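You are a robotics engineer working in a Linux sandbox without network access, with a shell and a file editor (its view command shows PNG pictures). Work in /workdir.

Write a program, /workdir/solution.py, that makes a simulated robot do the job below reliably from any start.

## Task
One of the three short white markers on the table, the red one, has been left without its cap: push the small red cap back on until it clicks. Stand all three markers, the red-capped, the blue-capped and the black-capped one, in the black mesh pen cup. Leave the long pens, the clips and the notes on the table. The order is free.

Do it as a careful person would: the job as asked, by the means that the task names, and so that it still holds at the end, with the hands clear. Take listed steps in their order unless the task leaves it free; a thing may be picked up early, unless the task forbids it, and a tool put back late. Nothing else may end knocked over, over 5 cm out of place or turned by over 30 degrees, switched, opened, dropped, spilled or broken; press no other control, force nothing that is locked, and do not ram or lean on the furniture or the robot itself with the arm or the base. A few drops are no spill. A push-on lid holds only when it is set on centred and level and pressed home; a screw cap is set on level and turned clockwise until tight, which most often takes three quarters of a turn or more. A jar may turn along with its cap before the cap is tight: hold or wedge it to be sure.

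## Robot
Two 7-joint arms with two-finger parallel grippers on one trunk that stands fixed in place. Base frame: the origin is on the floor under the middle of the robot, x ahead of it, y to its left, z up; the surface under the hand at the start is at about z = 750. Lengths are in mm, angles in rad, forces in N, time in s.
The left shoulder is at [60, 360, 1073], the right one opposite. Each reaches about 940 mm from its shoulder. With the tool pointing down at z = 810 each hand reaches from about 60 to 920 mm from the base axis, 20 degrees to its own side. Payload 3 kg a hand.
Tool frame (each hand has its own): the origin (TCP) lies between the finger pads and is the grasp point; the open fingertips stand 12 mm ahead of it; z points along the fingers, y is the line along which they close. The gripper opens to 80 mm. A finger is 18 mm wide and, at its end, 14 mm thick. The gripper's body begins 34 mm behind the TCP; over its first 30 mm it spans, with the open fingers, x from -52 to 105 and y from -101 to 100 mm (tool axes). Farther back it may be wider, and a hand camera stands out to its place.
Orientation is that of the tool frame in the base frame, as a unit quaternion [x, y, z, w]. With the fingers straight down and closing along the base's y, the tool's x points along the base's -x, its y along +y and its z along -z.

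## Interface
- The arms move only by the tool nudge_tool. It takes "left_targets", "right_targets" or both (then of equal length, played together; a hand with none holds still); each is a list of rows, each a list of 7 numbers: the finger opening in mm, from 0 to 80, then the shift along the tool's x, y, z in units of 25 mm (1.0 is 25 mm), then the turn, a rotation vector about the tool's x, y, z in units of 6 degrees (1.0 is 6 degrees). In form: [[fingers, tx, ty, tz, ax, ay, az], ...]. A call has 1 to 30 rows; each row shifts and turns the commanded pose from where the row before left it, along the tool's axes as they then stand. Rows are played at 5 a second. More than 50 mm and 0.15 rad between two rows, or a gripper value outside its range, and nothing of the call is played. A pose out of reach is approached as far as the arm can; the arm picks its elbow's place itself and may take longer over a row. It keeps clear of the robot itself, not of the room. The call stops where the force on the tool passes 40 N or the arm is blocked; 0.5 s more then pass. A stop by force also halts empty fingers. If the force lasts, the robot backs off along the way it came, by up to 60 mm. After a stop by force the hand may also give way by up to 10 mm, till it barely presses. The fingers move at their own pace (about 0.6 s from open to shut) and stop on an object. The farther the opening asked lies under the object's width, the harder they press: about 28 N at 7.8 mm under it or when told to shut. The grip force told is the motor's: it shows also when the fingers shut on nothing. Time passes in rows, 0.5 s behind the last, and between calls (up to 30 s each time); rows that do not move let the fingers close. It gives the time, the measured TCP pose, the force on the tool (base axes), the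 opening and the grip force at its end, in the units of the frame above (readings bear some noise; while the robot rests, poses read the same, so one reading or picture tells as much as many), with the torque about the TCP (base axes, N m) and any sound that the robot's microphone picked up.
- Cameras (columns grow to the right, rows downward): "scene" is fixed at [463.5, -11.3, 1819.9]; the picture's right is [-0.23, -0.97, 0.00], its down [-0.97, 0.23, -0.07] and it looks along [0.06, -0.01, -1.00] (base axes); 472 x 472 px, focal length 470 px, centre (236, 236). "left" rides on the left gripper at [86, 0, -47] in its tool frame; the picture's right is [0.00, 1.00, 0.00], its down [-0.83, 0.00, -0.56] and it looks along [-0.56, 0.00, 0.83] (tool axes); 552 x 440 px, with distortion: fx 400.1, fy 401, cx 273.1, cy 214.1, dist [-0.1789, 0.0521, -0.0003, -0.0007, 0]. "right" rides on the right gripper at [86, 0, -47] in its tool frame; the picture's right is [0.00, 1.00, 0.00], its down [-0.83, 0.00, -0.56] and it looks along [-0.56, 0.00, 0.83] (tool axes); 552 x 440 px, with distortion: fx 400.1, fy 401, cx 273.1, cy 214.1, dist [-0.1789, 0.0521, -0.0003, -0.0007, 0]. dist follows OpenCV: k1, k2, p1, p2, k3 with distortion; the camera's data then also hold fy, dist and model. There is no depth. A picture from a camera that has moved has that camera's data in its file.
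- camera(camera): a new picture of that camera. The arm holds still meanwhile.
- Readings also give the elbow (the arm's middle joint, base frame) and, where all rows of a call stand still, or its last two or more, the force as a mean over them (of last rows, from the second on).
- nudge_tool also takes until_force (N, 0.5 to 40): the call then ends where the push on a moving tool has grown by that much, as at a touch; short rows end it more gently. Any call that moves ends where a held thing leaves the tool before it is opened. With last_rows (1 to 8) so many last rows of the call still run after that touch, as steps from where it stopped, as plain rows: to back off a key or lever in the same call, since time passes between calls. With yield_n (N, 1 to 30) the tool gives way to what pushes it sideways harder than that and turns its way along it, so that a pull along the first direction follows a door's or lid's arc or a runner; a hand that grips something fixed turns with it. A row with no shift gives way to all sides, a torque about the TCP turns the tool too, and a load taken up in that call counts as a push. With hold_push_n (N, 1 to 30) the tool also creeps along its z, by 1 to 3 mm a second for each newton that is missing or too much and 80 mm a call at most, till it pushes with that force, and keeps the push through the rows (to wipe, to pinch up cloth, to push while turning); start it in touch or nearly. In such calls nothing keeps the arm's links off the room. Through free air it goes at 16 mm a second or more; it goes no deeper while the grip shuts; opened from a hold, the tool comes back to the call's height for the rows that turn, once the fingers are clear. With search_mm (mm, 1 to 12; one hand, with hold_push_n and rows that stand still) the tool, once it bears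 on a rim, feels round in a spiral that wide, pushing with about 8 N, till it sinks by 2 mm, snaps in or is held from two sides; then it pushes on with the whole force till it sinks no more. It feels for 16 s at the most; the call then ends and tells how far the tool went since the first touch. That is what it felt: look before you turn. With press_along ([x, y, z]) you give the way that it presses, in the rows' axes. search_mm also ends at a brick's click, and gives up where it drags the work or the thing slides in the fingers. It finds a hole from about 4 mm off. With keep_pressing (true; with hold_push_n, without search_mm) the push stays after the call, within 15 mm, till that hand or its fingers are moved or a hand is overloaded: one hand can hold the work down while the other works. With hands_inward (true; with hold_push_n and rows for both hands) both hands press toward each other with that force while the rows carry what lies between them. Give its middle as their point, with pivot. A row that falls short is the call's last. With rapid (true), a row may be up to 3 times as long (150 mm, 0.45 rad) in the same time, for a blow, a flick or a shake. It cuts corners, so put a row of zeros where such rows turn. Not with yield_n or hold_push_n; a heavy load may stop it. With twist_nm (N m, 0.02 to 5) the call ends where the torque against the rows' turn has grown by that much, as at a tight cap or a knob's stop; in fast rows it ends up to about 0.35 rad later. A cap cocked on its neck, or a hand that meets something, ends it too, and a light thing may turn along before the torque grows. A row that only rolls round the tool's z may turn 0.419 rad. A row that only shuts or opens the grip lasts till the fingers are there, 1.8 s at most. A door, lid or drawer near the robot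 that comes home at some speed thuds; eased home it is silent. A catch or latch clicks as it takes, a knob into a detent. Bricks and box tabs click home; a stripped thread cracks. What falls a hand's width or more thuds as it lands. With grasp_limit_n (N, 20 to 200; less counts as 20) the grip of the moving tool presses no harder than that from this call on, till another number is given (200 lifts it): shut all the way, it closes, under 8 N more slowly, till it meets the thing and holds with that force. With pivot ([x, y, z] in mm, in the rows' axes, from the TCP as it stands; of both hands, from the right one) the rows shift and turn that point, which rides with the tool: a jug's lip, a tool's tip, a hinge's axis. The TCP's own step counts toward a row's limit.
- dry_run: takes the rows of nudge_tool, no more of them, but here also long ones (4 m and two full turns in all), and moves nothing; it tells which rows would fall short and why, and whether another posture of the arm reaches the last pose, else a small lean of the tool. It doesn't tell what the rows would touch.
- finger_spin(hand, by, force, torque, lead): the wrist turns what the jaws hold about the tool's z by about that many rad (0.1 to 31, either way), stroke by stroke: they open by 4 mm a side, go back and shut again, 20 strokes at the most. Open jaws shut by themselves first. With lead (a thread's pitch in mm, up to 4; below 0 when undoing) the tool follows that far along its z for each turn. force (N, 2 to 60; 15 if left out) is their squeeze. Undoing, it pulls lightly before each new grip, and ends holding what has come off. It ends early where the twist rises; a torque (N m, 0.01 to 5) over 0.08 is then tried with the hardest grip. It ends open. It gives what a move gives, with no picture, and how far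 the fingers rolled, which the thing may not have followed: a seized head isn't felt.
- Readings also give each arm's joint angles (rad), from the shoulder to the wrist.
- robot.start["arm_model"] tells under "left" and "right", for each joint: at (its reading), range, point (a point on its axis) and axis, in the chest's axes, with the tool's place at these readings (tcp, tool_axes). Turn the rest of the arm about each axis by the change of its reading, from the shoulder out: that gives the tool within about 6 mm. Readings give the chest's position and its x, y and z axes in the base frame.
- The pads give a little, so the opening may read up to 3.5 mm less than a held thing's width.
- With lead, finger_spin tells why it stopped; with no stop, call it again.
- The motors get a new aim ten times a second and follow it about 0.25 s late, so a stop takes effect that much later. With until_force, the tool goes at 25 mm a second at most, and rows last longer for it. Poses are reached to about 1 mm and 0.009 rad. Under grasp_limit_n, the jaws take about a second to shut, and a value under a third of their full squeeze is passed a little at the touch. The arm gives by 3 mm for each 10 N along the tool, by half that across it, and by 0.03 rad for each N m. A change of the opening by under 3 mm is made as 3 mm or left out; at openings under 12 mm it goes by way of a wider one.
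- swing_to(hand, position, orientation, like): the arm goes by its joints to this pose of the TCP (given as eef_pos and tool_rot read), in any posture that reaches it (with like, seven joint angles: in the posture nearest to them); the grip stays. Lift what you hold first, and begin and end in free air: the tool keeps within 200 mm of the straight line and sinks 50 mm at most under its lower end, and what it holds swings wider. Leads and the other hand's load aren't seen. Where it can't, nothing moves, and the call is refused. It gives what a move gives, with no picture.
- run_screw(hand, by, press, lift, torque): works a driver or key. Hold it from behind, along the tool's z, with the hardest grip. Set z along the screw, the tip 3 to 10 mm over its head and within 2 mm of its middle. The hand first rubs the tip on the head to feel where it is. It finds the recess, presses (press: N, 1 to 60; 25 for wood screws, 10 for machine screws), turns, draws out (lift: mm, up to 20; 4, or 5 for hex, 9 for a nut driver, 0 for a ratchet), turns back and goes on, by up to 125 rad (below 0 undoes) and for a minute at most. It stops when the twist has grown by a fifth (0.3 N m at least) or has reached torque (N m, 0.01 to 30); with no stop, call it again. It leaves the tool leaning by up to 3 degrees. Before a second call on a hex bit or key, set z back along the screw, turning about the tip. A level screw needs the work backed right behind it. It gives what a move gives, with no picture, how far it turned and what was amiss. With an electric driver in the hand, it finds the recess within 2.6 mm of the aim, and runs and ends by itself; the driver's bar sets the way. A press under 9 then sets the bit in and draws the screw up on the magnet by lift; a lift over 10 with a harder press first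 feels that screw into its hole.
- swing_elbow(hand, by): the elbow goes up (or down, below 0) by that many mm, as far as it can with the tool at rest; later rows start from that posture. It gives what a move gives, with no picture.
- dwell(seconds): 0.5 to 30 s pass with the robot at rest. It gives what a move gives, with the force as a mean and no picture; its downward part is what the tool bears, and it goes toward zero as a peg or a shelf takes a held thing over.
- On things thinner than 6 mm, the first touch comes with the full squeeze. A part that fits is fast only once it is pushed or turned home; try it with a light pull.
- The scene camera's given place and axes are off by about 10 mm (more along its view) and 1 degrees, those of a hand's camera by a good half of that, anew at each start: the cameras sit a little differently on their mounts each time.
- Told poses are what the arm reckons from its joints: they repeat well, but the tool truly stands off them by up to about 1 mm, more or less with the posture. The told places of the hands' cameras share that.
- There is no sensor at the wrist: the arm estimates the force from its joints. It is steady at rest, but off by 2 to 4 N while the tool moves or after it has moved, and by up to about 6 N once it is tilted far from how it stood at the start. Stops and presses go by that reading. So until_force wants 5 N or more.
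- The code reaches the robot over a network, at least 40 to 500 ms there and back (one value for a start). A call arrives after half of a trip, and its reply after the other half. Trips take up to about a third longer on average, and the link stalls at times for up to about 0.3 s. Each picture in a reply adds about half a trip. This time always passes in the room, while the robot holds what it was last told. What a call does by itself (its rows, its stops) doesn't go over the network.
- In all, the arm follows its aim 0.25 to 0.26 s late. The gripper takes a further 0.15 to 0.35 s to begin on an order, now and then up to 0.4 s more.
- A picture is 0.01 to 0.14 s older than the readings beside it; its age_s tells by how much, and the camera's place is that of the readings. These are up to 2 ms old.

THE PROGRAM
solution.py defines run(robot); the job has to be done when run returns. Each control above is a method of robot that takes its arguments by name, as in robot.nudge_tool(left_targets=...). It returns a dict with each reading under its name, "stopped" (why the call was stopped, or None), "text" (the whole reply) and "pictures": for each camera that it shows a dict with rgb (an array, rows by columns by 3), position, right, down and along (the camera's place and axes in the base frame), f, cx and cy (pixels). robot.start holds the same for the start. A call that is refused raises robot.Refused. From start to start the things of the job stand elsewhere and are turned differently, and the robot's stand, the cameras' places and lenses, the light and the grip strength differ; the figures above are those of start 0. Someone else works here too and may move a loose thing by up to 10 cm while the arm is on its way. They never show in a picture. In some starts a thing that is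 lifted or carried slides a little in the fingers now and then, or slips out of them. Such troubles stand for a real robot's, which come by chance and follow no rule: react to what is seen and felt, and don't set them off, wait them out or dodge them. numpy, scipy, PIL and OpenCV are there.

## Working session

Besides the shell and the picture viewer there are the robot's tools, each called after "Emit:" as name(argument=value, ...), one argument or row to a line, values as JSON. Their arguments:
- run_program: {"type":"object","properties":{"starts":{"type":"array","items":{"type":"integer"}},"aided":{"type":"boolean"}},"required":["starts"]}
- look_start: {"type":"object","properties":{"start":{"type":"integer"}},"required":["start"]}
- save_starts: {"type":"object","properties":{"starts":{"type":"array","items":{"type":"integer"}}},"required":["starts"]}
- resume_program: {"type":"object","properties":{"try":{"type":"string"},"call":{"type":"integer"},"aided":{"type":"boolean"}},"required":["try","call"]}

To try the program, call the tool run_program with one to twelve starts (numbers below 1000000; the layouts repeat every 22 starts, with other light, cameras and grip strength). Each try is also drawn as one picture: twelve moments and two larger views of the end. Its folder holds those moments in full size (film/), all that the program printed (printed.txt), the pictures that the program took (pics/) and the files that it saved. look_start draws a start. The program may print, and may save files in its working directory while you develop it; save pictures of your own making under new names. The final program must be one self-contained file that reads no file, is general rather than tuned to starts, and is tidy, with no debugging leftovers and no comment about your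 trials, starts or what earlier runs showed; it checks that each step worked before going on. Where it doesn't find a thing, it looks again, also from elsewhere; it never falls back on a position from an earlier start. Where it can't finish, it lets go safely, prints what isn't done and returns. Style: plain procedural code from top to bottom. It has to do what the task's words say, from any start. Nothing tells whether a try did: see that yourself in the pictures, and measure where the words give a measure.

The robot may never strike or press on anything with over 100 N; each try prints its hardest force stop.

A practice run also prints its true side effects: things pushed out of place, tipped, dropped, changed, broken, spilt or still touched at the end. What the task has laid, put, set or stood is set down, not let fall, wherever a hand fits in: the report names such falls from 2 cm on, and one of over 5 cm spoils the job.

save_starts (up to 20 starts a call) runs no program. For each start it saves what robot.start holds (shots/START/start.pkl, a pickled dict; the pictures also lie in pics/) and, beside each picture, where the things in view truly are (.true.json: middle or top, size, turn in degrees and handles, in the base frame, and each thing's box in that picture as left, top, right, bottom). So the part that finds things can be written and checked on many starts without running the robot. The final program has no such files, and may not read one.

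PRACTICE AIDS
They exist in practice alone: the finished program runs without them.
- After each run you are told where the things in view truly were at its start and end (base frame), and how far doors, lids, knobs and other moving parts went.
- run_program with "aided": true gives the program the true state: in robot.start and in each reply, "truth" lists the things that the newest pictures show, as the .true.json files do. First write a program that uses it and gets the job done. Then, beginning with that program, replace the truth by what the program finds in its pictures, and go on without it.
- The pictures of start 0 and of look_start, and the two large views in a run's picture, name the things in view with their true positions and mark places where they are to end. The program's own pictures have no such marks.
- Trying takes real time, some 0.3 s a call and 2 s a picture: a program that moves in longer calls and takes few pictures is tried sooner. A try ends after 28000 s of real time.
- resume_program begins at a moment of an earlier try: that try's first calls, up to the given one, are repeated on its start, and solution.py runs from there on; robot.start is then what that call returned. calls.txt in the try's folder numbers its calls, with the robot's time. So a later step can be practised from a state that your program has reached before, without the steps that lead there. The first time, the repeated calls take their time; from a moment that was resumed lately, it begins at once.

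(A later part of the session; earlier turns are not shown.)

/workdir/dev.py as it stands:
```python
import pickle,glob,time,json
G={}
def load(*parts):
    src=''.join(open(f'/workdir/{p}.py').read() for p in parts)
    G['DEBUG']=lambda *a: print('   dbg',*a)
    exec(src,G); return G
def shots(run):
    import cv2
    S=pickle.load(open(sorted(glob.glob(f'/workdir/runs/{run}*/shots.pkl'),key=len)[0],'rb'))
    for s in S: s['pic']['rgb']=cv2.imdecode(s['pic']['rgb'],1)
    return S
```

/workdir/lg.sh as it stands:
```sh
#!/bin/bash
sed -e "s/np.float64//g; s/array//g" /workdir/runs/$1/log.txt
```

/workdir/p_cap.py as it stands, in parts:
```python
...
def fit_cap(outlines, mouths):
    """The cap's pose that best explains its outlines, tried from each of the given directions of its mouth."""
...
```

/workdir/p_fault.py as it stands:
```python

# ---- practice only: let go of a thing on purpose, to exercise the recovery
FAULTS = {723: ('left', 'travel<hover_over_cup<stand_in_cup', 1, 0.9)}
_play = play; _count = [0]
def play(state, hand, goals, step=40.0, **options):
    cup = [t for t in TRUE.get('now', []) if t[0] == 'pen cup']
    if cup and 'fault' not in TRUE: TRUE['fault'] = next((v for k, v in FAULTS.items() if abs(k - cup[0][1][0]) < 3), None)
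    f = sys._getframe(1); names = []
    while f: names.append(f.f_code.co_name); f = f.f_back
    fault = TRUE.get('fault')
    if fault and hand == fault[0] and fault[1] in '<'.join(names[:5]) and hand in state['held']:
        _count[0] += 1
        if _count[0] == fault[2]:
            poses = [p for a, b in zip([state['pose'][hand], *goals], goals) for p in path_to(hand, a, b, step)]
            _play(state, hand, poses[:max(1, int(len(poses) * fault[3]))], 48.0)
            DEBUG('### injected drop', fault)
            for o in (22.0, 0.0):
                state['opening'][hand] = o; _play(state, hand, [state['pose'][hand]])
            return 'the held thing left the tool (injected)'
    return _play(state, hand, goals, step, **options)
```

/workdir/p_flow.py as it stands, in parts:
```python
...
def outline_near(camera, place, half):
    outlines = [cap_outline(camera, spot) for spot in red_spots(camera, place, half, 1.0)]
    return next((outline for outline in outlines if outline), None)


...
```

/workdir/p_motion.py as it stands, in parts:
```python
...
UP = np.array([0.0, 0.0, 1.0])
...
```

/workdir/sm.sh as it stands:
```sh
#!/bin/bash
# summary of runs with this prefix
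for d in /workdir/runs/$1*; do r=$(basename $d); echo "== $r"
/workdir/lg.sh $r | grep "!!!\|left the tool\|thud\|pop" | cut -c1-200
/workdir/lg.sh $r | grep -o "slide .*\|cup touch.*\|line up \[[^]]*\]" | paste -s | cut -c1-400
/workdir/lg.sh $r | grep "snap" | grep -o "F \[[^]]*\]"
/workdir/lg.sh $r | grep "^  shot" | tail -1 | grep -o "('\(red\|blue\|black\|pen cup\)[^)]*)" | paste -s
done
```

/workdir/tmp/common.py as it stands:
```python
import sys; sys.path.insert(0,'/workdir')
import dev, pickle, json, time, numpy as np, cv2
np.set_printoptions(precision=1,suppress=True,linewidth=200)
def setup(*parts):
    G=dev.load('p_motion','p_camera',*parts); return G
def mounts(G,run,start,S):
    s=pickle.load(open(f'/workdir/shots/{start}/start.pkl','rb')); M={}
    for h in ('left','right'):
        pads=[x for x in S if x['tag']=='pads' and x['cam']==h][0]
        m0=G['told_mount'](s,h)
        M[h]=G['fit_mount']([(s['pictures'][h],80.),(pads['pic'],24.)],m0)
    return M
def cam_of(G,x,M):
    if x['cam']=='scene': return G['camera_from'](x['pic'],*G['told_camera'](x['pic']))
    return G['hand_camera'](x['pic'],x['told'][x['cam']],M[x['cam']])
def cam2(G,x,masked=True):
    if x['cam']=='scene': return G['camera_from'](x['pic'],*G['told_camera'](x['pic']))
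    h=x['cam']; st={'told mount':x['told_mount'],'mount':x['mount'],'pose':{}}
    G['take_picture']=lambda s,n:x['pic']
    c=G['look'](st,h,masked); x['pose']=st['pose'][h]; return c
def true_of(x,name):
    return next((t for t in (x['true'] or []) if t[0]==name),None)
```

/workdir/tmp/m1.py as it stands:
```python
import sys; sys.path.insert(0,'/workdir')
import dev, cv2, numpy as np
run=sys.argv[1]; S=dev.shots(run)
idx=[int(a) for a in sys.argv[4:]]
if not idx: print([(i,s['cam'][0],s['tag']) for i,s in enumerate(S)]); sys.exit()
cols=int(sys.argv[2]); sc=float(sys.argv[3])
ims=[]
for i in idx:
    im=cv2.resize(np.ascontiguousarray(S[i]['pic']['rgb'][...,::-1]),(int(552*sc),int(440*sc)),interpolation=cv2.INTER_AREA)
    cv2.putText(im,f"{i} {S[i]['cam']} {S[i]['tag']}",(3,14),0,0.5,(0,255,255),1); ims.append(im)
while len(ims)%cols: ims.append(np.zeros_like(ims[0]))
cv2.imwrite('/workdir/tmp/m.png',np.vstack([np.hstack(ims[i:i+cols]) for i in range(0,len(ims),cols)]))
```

```bash
cd /workdir; ./sm.sh 017 | grep -v "^slide" | cut -c1-170; for r in 017_start77 017_start95 017_start99 017_start45; do ./lg.sh $r | grep -o "line up .*" | paste -s; done; ./lg.sh 017_start45 | grep -A3 "held {" | grep -m3 "held {" | cut -c1-150
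python3 - <<'E'
import re,glob,collections
R=collections.defaultdict(list)
for f in sorted(glob.glob('runs/01[2-7]*/log.txt')):
    n=0
    for l in open(f).read().replace('np.float64','').split('\n'):
        if 'cup touch True' in l and not l.endswith('False'): n+=1
        if 'in cup {' in l: R[n].append([float(v) for v in re.findall(r'\(([\d.]+)\)',l)])
import numpy as np
for n in sorted(R): a=np.array(R[n]); print(n,len(a),'min',a.min(0),'max',a.max(0))
E
cat > tmp/t_up.py <<'E'
import sys; sys.path.insert(0,'tmp')
from common import *
G=setup('p_marker','p_cap','p_flow'); globals().update(G); G['DEBUG']=lambda *a:None
for run in ('015_start77','017_start77','017_start95','017_start45','013_start51'):
    S=dev.shots(run); xs=[x for x in S if x['tag'].startswith('search_cap')]
    for a,b in zip(xs[::2],xs[1::2]):
        t=[t for t in a['true'] if t[0]=='cap' and t[1][2]>760 and t[1][2]<770]
        if not t: continue
        o=[outline_near(cam2(G,x),np.array([*t[0][1][:2],750.]),40.) for x in (a,b)]
        if all(o): print(run,t[0][1],t[0][3],[round(fit_cap(o,[m])['error'],2) for m in (-UP,UP)])
E
python3 tmp/t_up.py
```

```text
== 017_start45
92.4 hover_over_cup<stand_in_cup l [681.8 265.5 976.5] e [0.1 0.2 0.3] 0.3 F [1.5, -0.5, -0.6] w [(22.2, 0.0), (29.9, 0.1)] q7 -2.918 thud 
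    !!! setback the held thing left the tool (injected)
F [-0.2, 8.3, 1.4]
('red', [708, 281, 797], 142.0, 26)	('pen cup', [723, 290, 799], -37.0, 0)	('blue', [711, 303, 797], 149.0, 25)	('black', [705, 292, 798], 110.0, 21)
== 017_start77
F [-2.3, 3.9, 3.9]
('red', [886, 208, 798], 136.0, 24)	('pen cup', [902, 219, 799], -52.0, 0)	('blue', [892, 231, 796], 140.0, 29)	('black', [884, 220, 798], -167.0, 22)
== 017_start95
F [-1.9, 11.3, 10.2]
('red', [764, 127, 798], 131.0, 24)	('pen cup', [781, 133, 799], 30.0, 0)	('blue', [771, 149, 797], 134.0, 26)	('black', [763, 140, 798], 174.0, 21)
== 017_start99
F [-4.5, 3.9, 3.2]
('red', [886, 210, 798], 144.0, 23)	('pen cup', [902, 219, 799], -52.0, 0)	('blue', [890, 233, 797], 141.0, 25)	('black', [882, 224, 799], -171.0, 20)
line up [-1.5 -3.5  0.3] [-1.8 -0.7] [11.2  3.5]	line up [ 0.  -0.4  0.2] [-2.2 -0.4] [9.8 0.4]
line up [-1.2 -3.3 -1.1] [-4.2 -0.5] [9.8 3.2]	line up [-0.5 -0.4  0.8] [-4.  -0.4] [9.  0.4]
line up [-2.5 -2.1 -3.4] [-3.2 -2.7] [10.8  2.5]	line up [-0.2 -0.5  0.4] [-3.2 -2.7] [8.5 1. ]
line up [-1.5 -2.1  0.5] [-1.  -0.3] [11.  2.]	line up [0.  0.2 0.3] [-1.  -0.2] [ 9.2 -0.2]
    held {'grip': ([-0.3, -0. ,  9.4]), 'direction': ([1. , 0. , 0.3]), 'ahead': 70.0, 'pitch': 18.0}
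    held {'grip': ([ 0.1, -0. ,  9.8]), 'direction': ([1. , 0. , 0.3]), 'ahead': 70.0, 'pitch': 18.0}
    held {'grip': ([-1.1,  0. ,  9.4]), 'direction': ([ 1. , -0. ,  0.3]), 'ahead': 70.0, 'pitch': 18.0}
0 29 min [0. 0. 0.] max [0. 0. 0.]
1 22 min [143.5   0.    0. ] max [218.25 244.75   0.  ]
2 46 min [273.75 209.75   0.  ] max [477.75 264.5  229.  ]
3 18 min [382.75 197.25 218.  ] max [619.5  266.5  276.75]
```

```bash
cd /workdir && cat > tmp/t_up.py <<'E'
import sys; sys.path.insert(0,'tmp')
from common import *
G=setup('p_marker','p_cap','p_flow'); globals().update(G); G['DEBUG']=lambda *a:None
for run in ('015_start77','017_start77','017_start95','017_start45','013_start51','016_start102'):
    S=dev.shots(run); xs=[x for x in S if 'search_cap' in x['tag']]
    for a,b in zip(xs[::2],xs[1::2]):
        t=[t for t in b['true'] if 'cap' in t[0] and 760<t[1][2]<770]
        if not t: print(run,'lying'); continue
        o=[outline_near(cam2(G,x),np.array([*t[0][1][:2],750.]),40.) for x in (a,b)]
        print(run,t[0][1],t[0][3],[round(fit_cap(o,[m])['error'],2) for m in (-UP,UP)] if all(o) else [bool(k) for k in o])
E
python3 tmp/t_up.py; python3 tmp/m1.py 017_start77 | cut -c1-900
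```

```text
015_start77 [510.0, 19.0, 763.0] 0 [np.float64(0.28), np.float64(0.64)]
015_start77 [425.0, 134.0, 763.0] 180 [np.float64(0.69), np.float64(0.39)]
015_start77 lying
015_start77 lying
015_start77 lying
015_start77 lying
015_start77 lying
015_start77 lying
015_start77 lying
015_start77 lying
015_start77 lying
015_start77 lying
015_start77 lying
015_start77 lying
015_start77 lying
015_start77 lying
015_start77 lying
015_start77 lying
015_start77 lying
015_start77 lying
015_start77 lying
015_start77 lying
015_start77 lying
015_start77 lying
015_start77 lying
015_start77 lying
015_start77 lying
015_start77 lying
015_start77 lying
015_start77 lying
015_start77 lying
017_start77 [510.0, 19.0, 763.0] 0 [np.float64(0.35), np.float64(0.67)]
017_start95 [460.0, 19.0, 763.0] 0 [np.float64(0.36), np.float64(0.71)]
017_start45 [510.0, -31.0, 763.0] 0 [np.float64(0.37), np.float64(0.75)]
013_start51 [460.0, 19.0, 763.0] 0 [np.float64(0.2), np.float64(0.45)]
016_start102 [510.0, -81.0, 763.0] 0 [np.float64(0.38), np.float64(0.72)]
016_start102 lying
[(0, 'l', 'calibrate'), (1, 'r', 'calibrate'), (2, 's', 'survey'), (3, 'l', 'hover_over_cup<search_cup'), (4, 'r', 'search_marker'), (5, 'r', 'pick_up_marker'), (6, 'r', 'hand_over'), (7, 'l', 'hover_over_cup<stand_in_cup'), (8, 'l', 'stand_in_cup'), (9, 's', 'survey'), (10, 'l', 'hover_over_cup<search_cup'), (11, 'r', 'search_marker'), (12, 'r', 'pick_up_marker'), (13, 'r', 'hand_over'), (14, 'l', 'hover_over_cup<stand_in_cup'), (15, 'l', 'stand_in_cup'), (16, 's', 'survey'), (17, 'l', 'hover_over_cup<search_cup'), (18, 'r', 'search_marker'), (19, 'l', 'search_cap'), (20, 'l', 'search_cap'), (21, 'r', 'pick_up_marker'), (22, 'l', 'pick_up_cap'), (23, 'l', 'pick_up_cap'), (24, 'r', 'line_up_cap<push_cap_on'), (25, 'l', 'line_up_cap<push_cap_on'),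 (26, 'r', 'line_up_cap<push_cap_on'), (27, 'l', 'line_up_cap<push_cap_on'), (28, 'r', 'hand_over'), (29, 'l', 'hover_over_cup<stand_in_cup'), (
```

```bash
cd /workdir && cat build.sh && wc -l p_*.py && cat p_motion.py p_camera.py
```

```text
#!/bin/bash
# build.sh dev | fault | final
cd /workdir
P="p_motion.py p_camera.py p_marker.py p_cap.py p_flow.py"
if [ "$1" = final ]; then cat $P | grep -v DEBUG > solution.py
elif [ "$1" = fault ]; then cat $P p_debug.py p_fault.py > solution.py
else cat $P p_debug.py > solution.py; fi
python3 -m py_compile solution.py && wc -l solution.py
  145 p_camera.py
  164 p_cap.py
   29 p_debug.py
   20 p_fault.py
  497 p_flow.py
  117 p_marker.py
  169 p_motion.py
 1141 total
import cv2
import numpy as np
from scipy.ndimage import gaussian_filter1d
from scipy.optimize import least_squares
from scipy.spatial.transform import Rotation as Rot

HANDS = ('left', 'right')
SIDE = {'left': 1.0, 'right': -1.0}
UP = np.array([0.0, 0.0, 1.0])
TOOL_DOWN = np.diag([-1.0, 1.0, -1.0])
FINGERTIP = 12.0
PAD_FACE, PAD_THICKNESS, PAD_REAR, PAD_FRONT = 8.75, 9.5, -5.7, 10.7
ARM_REACH, WRIST_RANGE = 715.0, 160.0
TABLE = 750.0
TRAVEL_HEIGHT = TABLE + 135.0


def require(condition, problem):
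    if not condition:
        raise RuntimeError(problem)


# ---------------------------------------------------------------- geometry

def unit(v):
    return np.asarray(v, float) / np.linalg.norm(v)


def turned(axis, degrees):
    return Rot.from_rotvec(unit(axis) * np.radians(degrees)).as_matrix()


def heading(v):
    return np.degrees(np.arctan2(v[1], v[0]))


def level(degrees):
    return np.array([np.cos(np.radians(degrees)), np.sin(np.radians(degrees)), 0.0])


def wrapped(degrees):
    return (degrees + 180.0) % 360.0 - 180.0


def rotation_between(a, b):
    """The smallest rotation that takes direction a to direction b, as a rotation vector."""
    axis = np.cross(a, b)
    size = np.linalg.norm(axis)
    return axis / max(size, 1e-9) * np.arctan2(size, np.dot(a, b))


def downward(yaw, pitch=0.0):
    """Tool pointing down, turned by yaw; a positive pitch points the fingers toward the camera's side."""
    return turned(UP, yaw) @ TOOL_DOWN @ turned([0, 1, 0], pitch)


def shoulder(hand):
    return np.array([60.0, 360.0 * SIDE[hand], 1073.0])


def easy_yaw(hand, place):
    """The yaw at which the last joint is in the middle of its range."""
    return heading(place - shoulder(hand)) - 45.0 * SIDE[hand]


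def stretch(hand, place, axes):
    """How far the wrist is from the shoulder in this pose."""
    outward = level(heading(place - shoulder(hand)))
    return np.linalg.norm(place - 207.0 * axes[:, 2] - 88.0 * outward - shoulder(hand))


def lean_and_yaw(hand, place, axes):
    """Splits an orientation into a lean from straight down and a yaw within the wrist's range."""
    lean = rotation_between(-UP, axes[:, 2])
    upright = Rot.from_rotvec(-lean).as_matrix() @ axes
    middle = easy_yaw(hand, place)
    return lean, middle + wrapped(heading(-upright[:, 0]) - middle)


# ---------------------------------------------------------------- moving

def told_pose(reading, hand):
    return np.array(reading[hand + '_eef_pos'], float), Rot.from_quat(reading[hand + '_tool_rot']).as_matrix()


def path_to(hand, start, goal, step):
    """Poses from start to goal, close enough together to be rows."""
    (p0, r0), (p1, r1) = start, goal
    (lean0, yaw0), (lean1, yaw1) = lean_and_yaw(hand, p0, r0), lean_and_yaw(hand, p1, r1)
    turn = np.linalg.norm(lean1 - lean0) + abs(np.radians(yaw1 - yaw0))
    count = int(np.ceil(max(np.linalg.norm(p1 - p0) / step, turn / 0.135, 1.0)))
    return [(p0 + (p1 - p0) * f,
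             Rot.from_rotvec(lean0 + (lean1 - lean0) * f).as_matrix() @ downward(yaw0 + (yaw1 - yaw0) * f))
            for f in np.arange(1, count + 1) / count]


def rows_for(start, poses, opening):
    rows = []
    for (p0, r0), (p1, r1) in zip([start] + poses, poses):
        turn = Rot.from_matrix(r0.T @ r1).as_rotvec() / np.radians(6.0)
        rows.append([float(v) for v in (opening, *(r0.T @ (p1 - p0) / 25.0), *turn)])
    return rows


def play(state, hand, goals, step=40.0, **options):
    """Takes a hand through the given poses. Gives the reason if it was stopped on the way."""
    poses = [pose for start, goal in zip([state['pose'][hand], *goals], goals)
             for pose in path_to(hand, start, goal, step)]
    for first in range(0, len(poses), 27):
        part = path_to(hand, state['pose'][hand], poses[first], 48.0) + poses[first + 1:first + 27]
        require(len(part) <= 30, f'the {hand} arm fell short')
        rows = rows_for(state['pose'][hand], part, state['opening'][hand])
        reading = state['reading'] = state['robot'].nudge_tool(**{hand + '_targets': rows}, **options)
        state['heard'] += str(reading.get('heard') or '')
        state['pose'] = {each: told_pose(reading, each) for each in HANDS}
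        DEBUG_MOVE(state, hand, part[-1])
        if reading['stopped']:
            return reading['stopped']
    return None


def is_at(state, hand, goal):
    place, axes = state['pose'][hand]
    return np.linalg.norm(place - goal[0]) < 8.0 and Rot.from_matrix(axes.T @ goal[1]).magnitude() < 0.07


def move(state, hand, *goals, step=40.0):
    stopped = play(state, hand, goals, step)
    require(not stopped, stopped)
    require(is_at(state, hand, goals[-1]), f'the {hand} arm fell short')


def shift(state, hand, by, step=40.0):
    place, axes = state['pose'][hand]
    move(state, hand, (place + by, axes), step=step)


def feel(state, hand, by, step, force):
    """Shifts a hand until it touches something. Tells whether it did."""
    place, axes = state['pose'][hand]
    stopped = play(state, hand, [(place + by, axes)], step, until_force=force)
    check_holds(state)
    return bool(stopped)


def travel(state, hand, goal, height=TRAVEL_HEIGHT):
    """Rises above everything on the table, crosses over and comes down on the goal."""
    goals = [(np.r_[place[:2], height], axes) for place, axes in (state['pose'][hand], goal) if place[2] < height - 5.0]
    if not is_at(state, hand, goal):
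        move(state, hand, *goals, goal)


def park(state, hand):
    travel(state, hand, (np.array([400.0, 430.0 * SIDE[hand], 1000.0]), downward(0.0)))


def set_fingers(state, hand, opening):
    state['opening'][hand] = opening
    play(state, hand, [state['pose'][hand]])


def grips(state, hand):
    """Whether the fingers are shut on something as thick as a marker or its cap."""
    return state['opening'][hand] == 0.0 and 5.0 < state['reading'][hand + '_grip_width'] < 13.0


def check_holds(state):
    for hand in state['held']:
        require(grips(state, hand), f'the {hand} hand has lost its hold')


# ---------------------------------------------------------------- cameras

def camera_from(picture, place, axes):
    dist = picture.get('dist')
    return {'rgb': picture['rgb'].astype(np.float32), 'place': place, 'axes': axes,
            'f': np.array([picture['f'], picture.get('fy', picture['f'])], float),
            'centre': np.array([picture['cx'], picture['cy']], float),
            'dist': np.zeros(5) if dist is None else np.array(dist, float),
            'limit': np.array(picture['rgb'].shape[1::-1]) - 1.0}


def told_camera(picture):
    axes = np.column_stack([picture['right'], picture['down'], picture['along']]).astype(float)
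    return np.array(picture['position'], float), Rot.from_matrix(axes).as_matrix()


def told_mount(reading, hand):
    """The hand camera's place and axes in the tool frame."""
    (tcp, tool), (place, axes) = told_pose(reading, hand), told_camera(reading['pictures'][hand])
    return tool.T @ (place - tcp), tool.T @ axes


def project(camera, points):
    """Pixels of base-frame points; points that the camera can't see lie far outside the picture."""
    local = (points - camera['place']) @ camera['axes']
    depth = np.maximum(local[..., 2], 1e-3)
    x, y = local[..., 0] / depth, local[..., 1] / depth
    k1, k2, p1, p2, k3 = camera['dist']
    r2 = np.minimum(x * x + y * y, 4.0)
    radial = 1 + r2 * (k1 + r2 * (k2 + r2 * k3))
    pixels = np.stack([x * radial + 2 * p1 * x * y + p2 * (r2 + 2 * x * x),
                       y * radial + p1 * (r2 + 2 * y * y) + 2 * p2 * x * y], -1) * camera['f'] + camera['centre']
    return np.where((r2 < 4.0)[..., None], pixels, -1000.0)


def sample(camera, points):
    """The colours at a grid of base-frame points, and which of them are in the picture."""
    pixels = project(camera, points).astype(np.float32)
    seen = ((pixels >= 0) & (pixels <= camera['limit'])).all(-1)
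    return cv2.remap(camera['rgb'], pixels, None, cv2.INTER_LINEAR, borderMode=cv2.BORDER_REPLICATE), seen


def grid(origin, row_axis, rows, column_axis, columns):
    return origin + rows[:, None, None] * row_axis + columns[None, :, None] * column_axis


def top_view(camera, middle, half, step):
    """The picture redrawn on the level plane through middle: colours, validity and base-frame points."""
    offsets = np.arange(-half, half + step / 2, step)
    points = grid(middle, level(0), offsets, level(90), offsets)
    return (*sample(camera, points), points)


def pad_outline(opening, ends=(PAD_REAR, PAD_FRONT)):
    """Points on the outline of the pads' dark side faces, and their outward normals (tool frame)."""
    points, normals = [], []
    for side in (-1.0, 1.0):
        for z in np.linspace(PAD_REAR + 2.5, PAD_FRONT - 2.5, 6):
            points.append([PAD_FACE, side * (opening / 2 + PAD_THICKNESS), z])
            normals.append([0.0, side, 0.0])
        for y in side * (opening / 2 + np.linspace(4.0, PAD_THICKNESS - 2.0, 4)):
            points += [[PAD_FACE, y, z] for z in ends]
            normals += [[0.0, 0.0, np.sign(z)] for z in ends]
    return np.array(points), np.array(normals)


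def fit_mount(shots, mount):
    """Finds a hand camera's true mount from its pictures of the finger pads, given as (picture, opening)."""
    def brightness(picture, at, points):
        colours, seen = sample(camera_from(picture, *at), points)
        return np.where(seen, colours.mean(-1), np.nan)

    def corrected(change):
        return mount[0] + change[:3], mount[1] @ Rot.from_rotvec(np.radians(change[3:6])).as_matrix()

    span = np.arange(-22.0, 22.1, 1.0)
    shifts = np.stack(np.meshgrid(span, span, span), -1).reshape(-1, 3)
    score = 0.0
    for picture, opening in shots:
        for point, normal in zip(*pad_outline(opening)):
            outside, inside = (brightness(picture, mount, (point + away * normal - shifts).reshape(len(span), -1, 3))
                               for away in (1.0, -1.0))
            score = score + np.nan_to_num(np.clip(np.log((outside + 5.0) / (inside + 5.0)), -0.4, 0.4), nan=0.1)
    change = np.r_[shifts[np.argmax(score)], np.zeros(4)]

    offsets = np.arange(-2.0, 2.01, 0.05)
    for _ in range(3):
        at, edges = corrected(change), []
        for picture, opening in shots:
            points, normals = pad_outline(opening, ends=(PAD_FRONT,))
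            profiles = brightness(picture, at, points[:, None] + offsets[:, None] * normals[:, None])
            rise = gaussian_filter1d(profiles, 6.0, axis=1, order=1, mode='nearest')
            found = points + offsets[np.argmax(rise, axis=1), None] * normals
            seen = np.isfinite(profiles).all(1)
            edges.append(((found[seen] - at[0]) @ at[1], points[seen], normals[seen]))
        sights, points, normals = (np.vstack(part) for part in zip(*edges))

        def misfit(change):
            place, axes = corrected(change)
            rays = sights @ axes.T
            hits = place + rays * ((PAD_FACE - place[0]) / rays[:, :1])
            errors = np.sum((hits - points) * normals, axis=1) - change[6]
            return np.r_[errors, 0.15 * change / [8.0, 8.0, 8.0, 0.4, 0.4, 0.4, 0.2]]

        change = least_squares(misfit, change, loss='soft_l1', f_scale=0.15).x
    close = np.abs(misfit(change)[:-7]) < 0.3
    DEBUG('mount', change, close.sum(), len(close))
    return corrected(change) if close.sum() > max(12, 0.6 * len(close)) else None


def take_picture(state, name):
    reply = state['robot'].camera(camera=name)
    state['heard'] += str(reply.get('heard') or '')
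    DEBUG_SHOT(state, name, reply)
    return reply['pictures'][name]


def look(state, hand, beyond_fingers=True):
    """A new picture of a hand's camera, as a rule limited to what lies beyond the fingertips."""
    picture = take_picture(state, hand)
    (place, axes), told, true = told_camera(picture), state['told mount'][hand], state['mount'][hand]
    tool = axes @ told[1].T
    tcp = place - tool @ told[0]
    state['pose'][hand] = tcp, tool
    camera = camera_from(picture, tcp + tool @ true[0], tool @ true[1])
    if beyond_fingers:
        fingertip = tcp + tool @ [PAD_FACE, 0.0, FINGERTIP + 1.5]
        camera['limit'][1] = min(camera['limit'][1], project(camera, fingertip)[1])
    return camera


def calibrate(state, hand):
    start = state['robot'].start
    shots = [(start['pictures'][hand], start[hand + '_grip_width'])]
    for opening in (24.0, 40.0, 60.0):
        state['opening'][hand] = opening
        park(state, hand)
        set_fingers(state, hand, opening)
        shots.append((take_picture(state, hand), opening))
        mount = fit_mount(shots[-2:], state['told mount'][hand])
        if mount:
            state['mount'][hand] = mount
            return
```

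```bash
cd /workdir && cat p_marker.py p_cap.py
```

```text
# ---------------------------------------------------------------- finding markers

CAP_LENGTH, CAP_RADIUS = 26.0, 5.5
BARE_LENGTH, BARREL_END, CAPPED_LENGTH = 91.0, 73.0, 99.0
HANGING_LENGTH = 95.0
BARE_OUTLINE = (0.0, 2.0, 5.0, 72.9, BARREL_END, 81.0, 86.0, BARE_LENGTH), (3.0, 4.4, 5.0, 5.0, 4.0, 4.0, 2.0, 0.8)
CAPPED_OUTLINE = (0.0, 2.0, 5.0, 72.9, BARREL_END, 92.0, CAPPED_LENGTH), (3.0, 4.4, 5.0, 5.0, 5.5, 5.5, 3.0)
INK = {'red': (0.85, 0.24, 0.2), 'blue': (0.2, 0.29, 0.75), 'black': (0.21, 0.21, 0.21)}
KINDS = (('red', False), ('red', True), ('blue', True), ('black', True))


def white_bars(camera, middle, half, step):
    """Places and headings of narrow white bars on the table, the clearest first."""
    colours, seen, points = top_view(camera, np.r_[middle[:2], TABLE + 5.0], half, step)
    white = np.where(seen, np.log(colours.min(-1) + 10.0), np.nan).astype(np.float32)
    size, flank = white.shape[0], int(round(9.0 / step))
    best, best_heading = np.zeros((size, size), np.float32), np.zeros((size, size))
    for degrees in range(0, 180, 4):
        turn = cv2.getRotationMatrix2D(((size - 1) / 2, (size - 1) / 2), -degrees, 1.0)
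        turn[:, 2] += size // 4
        upright = cv2.warpAffine(white, turn, (size * 3 // 2,) * 2, borderValue=np.nan)
        ridge = upright - np.maximum(np.roll(upright, flank, 1), np.roll(upright, -flank, 1))
        ridge = cv2.blur(np.nan_to_num(ridge), (int(4.0 / step) | 1, int(12.0 / step) | 1))
        ridge = cv2.erode(ridge, np.ones((int(42.0 / step) | 1, 1), np.uint8))
        ridge = cv2.warpAffine(ridge, turn, (size, size), flags=cv2.INTER_LINEAR | cv2.WARP_INVERSE_MAP)
        best_heading[ridge > best] = degrees
        best = np.maximum(best, ridge)
    bars = []
    while best.max() > 0.12 and len(bars) < 12:
        peak = np.unravel_index(np.argmax(best), best.shape)
        bars.append((points[peak], level(best_heading[peak])))
        offsets = points - points[peak]
        best[(np.abs(offsets @ bars[-1][1]) < 50.0) & (np.abs(offsets @ np.cross(UP, bars[-1][1])) < 8.0)] = 0.0
    return bars


def sideways(camera, place, direction):
    """The level step across a line that, seen by this camera, spans one millimetre of a round barrel."""
    side = np.cross(UP, direction)
    return side / (side @ unit(np.cross(camera['place'] - place, direction)))


def centre_line(camera, place, direction):
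    """Moves a rough line onto the middle of the white barrel under it."""
    along, across = np.arange(-24.0, 24.1, 1.0), np.arange(-12.0, 12.01, 0.25)
    for _ in range(2):
        side = sideways(camera, place, direction)
        white = np.log(sample(camera, grid(place, direction, along, side, across))[0].min(-1) + 10.0)
        rise = gaussian_filter1d(gaussian_filter1d(white, 3.0, axis=1, order=1), 2.0, axis=0)
        middles = across[20:-20][np.argmax(rise[:, :-40] - rise[:, 40:], axis=1)]
        slope, offset = least_squares(lambda line: np.polyval(line, along) - middles, [0.0, np.median(middles)],
                                      loss='soft_l1', f_scale=0.25).x
        place, direction = place + offset * side, unit(direction + slope * side)
    return place, direction


def marker_drawing(colour, capped, across, eye, blur):
    """A marker seen from the eye (its rear end is the origin): its colours, and how much ground light remains."""
    outline = CAPPED_OUTLINE if capped else BARE_OUTLINE
    along = np.arange(-70.0, 141.0)
    slant = (eye[0] - along) / np.hypot(eye[1], eye[2])
    shadow = np.interp(along, *outline, -1, -1)[:, None] - np.abs(across - 5.0 * unit(eye)[1])
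    light = 1.0 - 0.8 * cv2.GaussianBlur(np.clip(shadow + 0.5, 0.0, 1.0), (0, 0), 3.0)[..., None]
    paint = np.zeros((len(along), len(across), 3))
    for height in np.arange(-4.0, 5.1):
        at = along + height * slant
        cover = np.clip(np.interp(at, *outline, -1, -1)[:, None] - np.hypot(across, height) + 0.5, 0.0, 1.0)[..., None]
        white = (at > 5.0) & (at < (BARREL_END if capped else 86.0))
        paint += cover * (np.where(white[:, None], min(0.6 + 0.1 * height, 1.0), INK[colour])[:, None] - paint)
        light *= 1.0 - cover
    return cv2.GaussianBlur(paint, (0, 0), blur), cv2.GaussianBlur(light, (0, 0), blur)[..., None]


def tones(colours):
    """Lightness, redness and blueness, from colours in which the barrel's white is 1."""
    return np.log(np.maximum(colours, 0.14) + 0.06) @ np.array([[0.3, 1.0, 0.0], [0.3, -1.0, -1.0], [0.3, 0.0, 1.0]])


def identify_marker(camera, place, direction):
    """Compares the bar at this line with drawings of the markers and gives the one that fits best."""
    along, across = np.arange(-80.0, 80.1, 1.0), np.arange(-14.0, 14.1, 1.0)
    inner = np.abs(across) <= 8.0
    starts = np.arange(-60, -15)
    rows = (along - starts[:, None] + 70).astype(int)
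    blur = 0.8 * np.linalg.norm(place - camera['place']) / camera['f'][0] + 0.2
    fits = []
    for way in (direction, -direction):
        eye = (camera['place'] - place + 38.0 * way) @ np.c_[way, np.cross(UP, way), UP]
        strip, seen = sample(camera, grid(place, way, along, sideways(camera, place, way), across))
        strip = strip / np.median(strip[np.abs(along) <= 20.0][:, np.abs(across) <= 2.0], axis=(0, 1))
        ground = np.where((strip[:, :1].sum(-1) < strip[:, -1:].sum(-1))[..., None], strip[:, :1], strip[:, -1:])
        found, seen = tones(strip[:, inner]), seen[:, inner]
        plain = np.sum(seen[..., None] * (found - tones(ground)) ** 2, axis=(1, 2))
        for colour, capped in KINDS:
            paint, light = marker_drawing(colour, capped, across, eye, blur)
            drawn = tones(paint[:, inner][rows] + light[:, inner][rows] * ground)
            misfit = seen * np.sum((found - drawn) ** 2, axis=-1)
            errors = misfit.sum(axis=(1, 2))
            k = int(np.clip(np.argmin(errors), 1, len(starts) - 2))
            curve = max(errors[k - 1] - 2 * errors[k] + errors[k + 1], 1e-6)
            start = starts[k] + np.clip(0.5 * (errors[k - 1] - errors[k + 1]) / curve, -1.0, 1.0)
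            body = (along > start - 4.0) & (along < start + (CAPPED_LENGTH if capped else BARE_LENGTH) + 4.0)
            spots = np.arange(0.0, 90.0)
            spots = start + spots - np.where(spots < 80.0, 4.0, 5.0 * capped) * (eye[0] - spots) / np.hypot(eye[1], eye[2])
            spine = np.interp(spots, along, np.sqrt(np.median(misfit[k, :, 7:10], axis=1)))
            flaw = max(spine[1:4].min(), np.percentile(spine[8:70], 90), np.median(spine[77:]) / 1.5)
            fits.append({'colour': colour, 'capped': capped, 'rear': place + start * way, 'direction': way,
                         'parts': [(plain.sum() - errors[k]) / max(plain[body].sum(), 1e-6), spine[1:4].min(), np.percentile(spine[8:70], 90), np.median(spine[77:]) / 1.5],  # DEBUG
                         'error': errors[k], 'whole': bool(seen[body].all()),
                         'fit': (plain.sum() - errors[k]) / max(plain[body].sum(), 1e-6) - flaw})
    return min(fits, key=lambda fit: fit['error'])


def find_markers(camera, middle, half, step):
    return [identify_marker(camera, *centre_line(camera, *bar)) for bar in white_bars(camera, middle, half, step)]


# ---------------------------------------------------------------- finding the red cap and the cup

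CUP_HEIGHT, CUP_RADIUS, CUP_FOOT_RADIUS, CUP_FLOOR = 96.0, 45.0, 42.5, 4.0
COMPASS = np.array([level(degrees) for degrees in range(0, 360, 15)])


def redness(colours):
    return (colours[..., 0] - colours[..., 1:].max(-1)) / (colours[..., 0] + 20.0)


def red_spots(camera, middle, half, step):
    """Places of small deep red things on the table, the clearest first."""
    colours, seen, points = top_view(camera, np.r_[middle[:2], TABLE + 8.0], half, step)
    red = (redness(colours) * seen).astype(np.float32)
    spot = cv2.GaussianBlur(red, (0, 0), 3.5 / step) - 0.6 * cv2.GaussianBlur(red, (0, 0), 16.0 / step)
    spots = []
    while spot.max() > 0.2 and len(spots) < 4:
        peak = np.unravel_index(np.argmax(spot), spot.shape)
        spots.append(points[peak])
        DEBUG('spot', points[peak], spot[peak])
        spot[np.linalg.norm(points - points[peak], axis=-1) < 30.0] = 0.0
    return spots


def cap_outline(camera, spot):
    """How far the red patch at the spot reaches in each compass direction, or None if it is no cap."""
    step = 0.25
    colours, seen, points = top_view(camera, spot, 45.0, step)
    red = cv2.GaussianBlur(redness(colours), (0, 0), 1.0)
    distance = np.linalg.norm(points - spot, axis=-1)
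    core = np.percentile(red[distance < 4.0], 60)
    for threshold in (0.55 * core, 0.8 * core):
        mask = cv2.morphologyEx((red > threshold).astype(np.uint8), cv2.MORPH_OPEN, np.ones((7, 7), np.uint8))
        labels = cv2.connectedComponents(mask)[1]
        patch = (labels == np.bincount(labels[distance < 4.0]).argmax()) & (mask > 0)
        whole = seen[cv2.dilate(patch.astype(np.uint8), np.ones((7, 7), np.uint8)) > 0].all()
        if core > 0.5 and whole and 80.0 < patch.sum() * step ** 2 < 650.0:
            return camera['place'], spot[2], np.max(points[patch] @ COMPASS.T, axis=0)
    return None


def cap_rings(middle, mouth):
    """Points on the cap's edges, for the cap's middle and the direction in which its mouth opens."""
    rings = [np.c_[radius * COMPASS[:, :2], np.full(len(COMPASS), along)]
             for along, radius in ((CAP_LENGTH / 2, CAP_RADIUS), (-6.0, CAP_RADIUS), (-CAP_LENGTH / 2, 3.7))]
    axes = np.diag([1.0, mouth[2], mouth[2]]) if mouth[2] else np.c_[UP, np.cross(mouth, UP), mouth]
    return middle + np.vstack(rings) @ axes.T


def fit_cap(outlines, mouths):
    """The cap's pose that best explains its outlines, tried from each of the given directions of its mouth."""
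    def pose(mouth, guess):
        height = CAP_LENGTH / 2 if mouth[2] else CAP_RADIUS
        return np.r_[guess[:2], TABLE + height], mouth if mouth[2] else level(heading(mouth) + guess[2])

    def misfit(guess, mouth):
        rings, errors = cap_rings(*pose(mouth, guess)), [0.002 * guess[2:3], 2.0 * guess[3:]]
        for eye, height, reach in outlines:
            shadow = eye + (rings - eye) * (height - eye[2]) / (rings[:, 2:] - eye[2])
            error = np.max(shadow @ COMPASS.T, axis=0) + guess[3] - reach
            offset = COMPASS @ (2.0 * COMPASS.T @ error / len(COMPASS))
            errors.append(error - 0.7 * offset)
        return np.concatenate(errors)

    first = np.r_[2.0 * COMPASS[:, :2].T @ outlines[0][2] / len(COMPASS), 0.0, 0.0]
    fits = [(least_squares(misfit, first, args=(mouth,), diff_step=1e-5, x_scale=[1, 1, 5, 1]), mouth) for mouth in mouths]
    DEBUG('fits', [(f'{heading(pose(m, f.x)[1]):.0f}/{m[2]:.0f}', round(float(np.sqrt(np.mean(f.fun ** 2))), 2), round(f.x[3], 1)) for f, m in fits])
    best, mouth = min(fits, key=lambda fit: fit[0].cost)
    middle, mouth = pose(mouth, best.x)
    return {'middle': middle, 'mouth': mouth, 'error': np.sqrt(np.mean(best.fun ** 2))}


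def cup_contrast(camera, places, margin):
    """For each place: how much darker than its surroundings the outline of a cup standing there is."""
    toward = np.r_[camera['place'][:2], TABLE] - places[:, None]
    flare = (CUP_RADIUS - CUP_FOOT_RADIUS) / CUP_HEIGHT * (camera['place'][2] - TABLE)
    wall_shows = (np.sum(toward * COMPASS, axis=-1) > CUP_FOOT_RADIUS + flare)[..., None]
    radius = np.where(wall_shows, CUP_FOOT_RADIUS, CUP_RADIUS)
    middle = places[:, None] + np.where(wall_shows, 0.0, CUP_HEIGHT) * UP
    (inside, seen_inside), (outside, seen_outside) = (sample(camera, middle + (radius + away) * COMPASS)
                                                      for away in (-margin, margin))
    contrast = np.log((outside.mean(-1) + 5.0) / (inside.mean(-1) + 5.0))
    return np.mean(np.clip(contrast, -0.5, 0.5) * (seen_inside & seen_outside), axis=1)


def find_cup(camera, middle, half):
    """The rough middle of the cup's foot and the contrast of its outline."""
    margin, offsets = 7.0, np.arange(-half, half + 1.0, 5.0)
    blur = 0.4 * margin * camera['f'][0] / np.linalg.norm(middle - camera['place'])
    places = grid(middle, level(0), offsets, level(90), offsets).reshape(-1, 3)
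    contrast = cup_contrast(dict(camera, rgb=cv2.GaussianBlur(camera['rgb'], (0, 0), blur)), places, margin)
    DEBUG('cup', places[np.argmax(contrast)], contrast.max().round(2), contrast[np.linalg.norm(places - places[np.argmax(contrast)], axis=1) > 60].max(initial=0).round(2))
    return places[np.argmax(contrast)], contrast.max()


def centre_cup(camera, cup):
    """Refines the cup's place by fitting a circle to its rim, seen from above."""
    radii = np.arange(CUP_RADIUS - 11.0, CUP_RADIUS + 9.0, 0.25)
    rays = cup + CUP_HEIGHT * UP + COMPASS[:, None] * radii[:, None]
    shade = np.log(sample(camera, rays)[0].mean(-1) + 5.0)
    edges = radii[np.argmax(gaussian_filter1d(shade, 3.0, axis=1, order=1, mode='nearest'), axis=1)]
    circle = least_squares(lambda circle: COMPASS[:, :2] @ circle[:2] + circle[2] - edges, [0.0, 0.0, CUP_RADIUS],
                           loss='soft_l1', f_scale=0.3).x
    return cup + np.r_[circle[:2], 0.0]


def cup_is_at(camera, cup):
    """Whether the cup's dark bottom shows at this place, as against the table around it."""
    rings = [sample(camera, cup + np.linspace(*radii, 6)[:, None, None] * COMPASS) for radii in ((15, 35), (100, 160))]
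    bottom, table = (colours.mean(-1)[seen] for colours, seen in rings)
    DEBUG('bottom', np.percentile(bottom, 30) / np.percentile(table, 75))
    return np.percentile(bottom, 30) < 0.65 * np.percentile(table, 75)


def colours_in_cup(camera, cup):
    """Which of white, blue and red show through the cup's opening."""
    step = 0.5
    colours, seen, points = top_view(camera, cup + CUP_HEIGHT * UP, CUP_RADIUS, step)
    colours = cv2.GaussianBlur(colours, (0, 0), 1.5)
    inside = seen & (np.linalg.norm((points - cup)[..., :2], axis=-1) < CUP_RADIUS - 3.0)
    masks = {'white': colours.min(-1) > 2.0 * np.median(colours.mean(-1)[inside]) + 30.0,
             'blue': redness(colours[..., ::-1]) > 0.35, 'red': redness(colours) > 0.4}
    areas = {name: step ** 2 * cv2.morphologyEx((mask & inside).astype(np.uint8), cv2.MORPH_OPEN, np.ones((6, 6), np.uint8)).sum()
             for name, mask in masks.items()}
    DEBUG('in cup', areas)
    return {name for name, area in areas.items() if area > 25.0}


# ---------------------------------------------------------------- measuring what the hands hold

def tip_and_mouth(camera, tip, way, across):
    """The red tip and the cap's near end, as offsets along way and across from where the tip should be."""
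    step = 0.25
    along, aside = np.arange(-22.0, 36.0, step), np.arange(-16.0, 16.0, step)
    colours, seen = sample(camera, grid(tip, way, along, across, aside))
    red = cv2.GaussianBlur(redness(colours) * seen, (0, 0), 1.0)
    places = np.stack(np.meshgrid(along, aside, indexing='ij'), -1)
    deepest = max(np.percentile(red, 99.8), 0.55)
    for share in (0.7, 0.8, 0.9):
        count, labels = cv2.connectedComponents((red > share * deepest).astype(np.uint8))
        patches = sorted((labels == label for label in range(1, count)), key=lambda patch: -red[patch].max())
        tips = [places[patch] for patch in patches
                if 3.0 < patch.sum() * step ** 2 < 30.0 and np.ptp(places[patch][:, 1]) < 5.0]
        if not tips:
            continue
        point = np.array([tips[0][:, 0].max(), tips[0][:, 1].mean()])
        for cap in (places[patch] for patch in patches):
            mouth = cap[:, 0].min()
            if mouth > point[0] and np.ptp(cap[:, 0]) > 2.5 and np.ptp(cap[:, 1]) > 6.0:
                rim = cap[cap[:, 0] < mouth + 1.8, 1]
                return point, np.array([mouth, (rim.min() + rim.max()) / 2])
        return point, None
    return None, None


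def barrel_end(camera, expected, way, across):
    """How far beyond the expected point the white barrel meets the cap, or None if that doesn't show."""
    along, surface = np.arange(-25.0, 25.0, 0.25), expected + 5.0 * np.cross(across, way)
    white = np.log(sample(camera, grid(surface, way, along, across, np.arange(-2.0, 2.1)))[0].min(-1) + 10.0).mean(1)
    drop = white[:-16] - white[16:]
    edge = np.argmin(gaussian_filter1d(white, 4.0, order=1))
    return along[edge] if drop.max() > 0.5 else None
```

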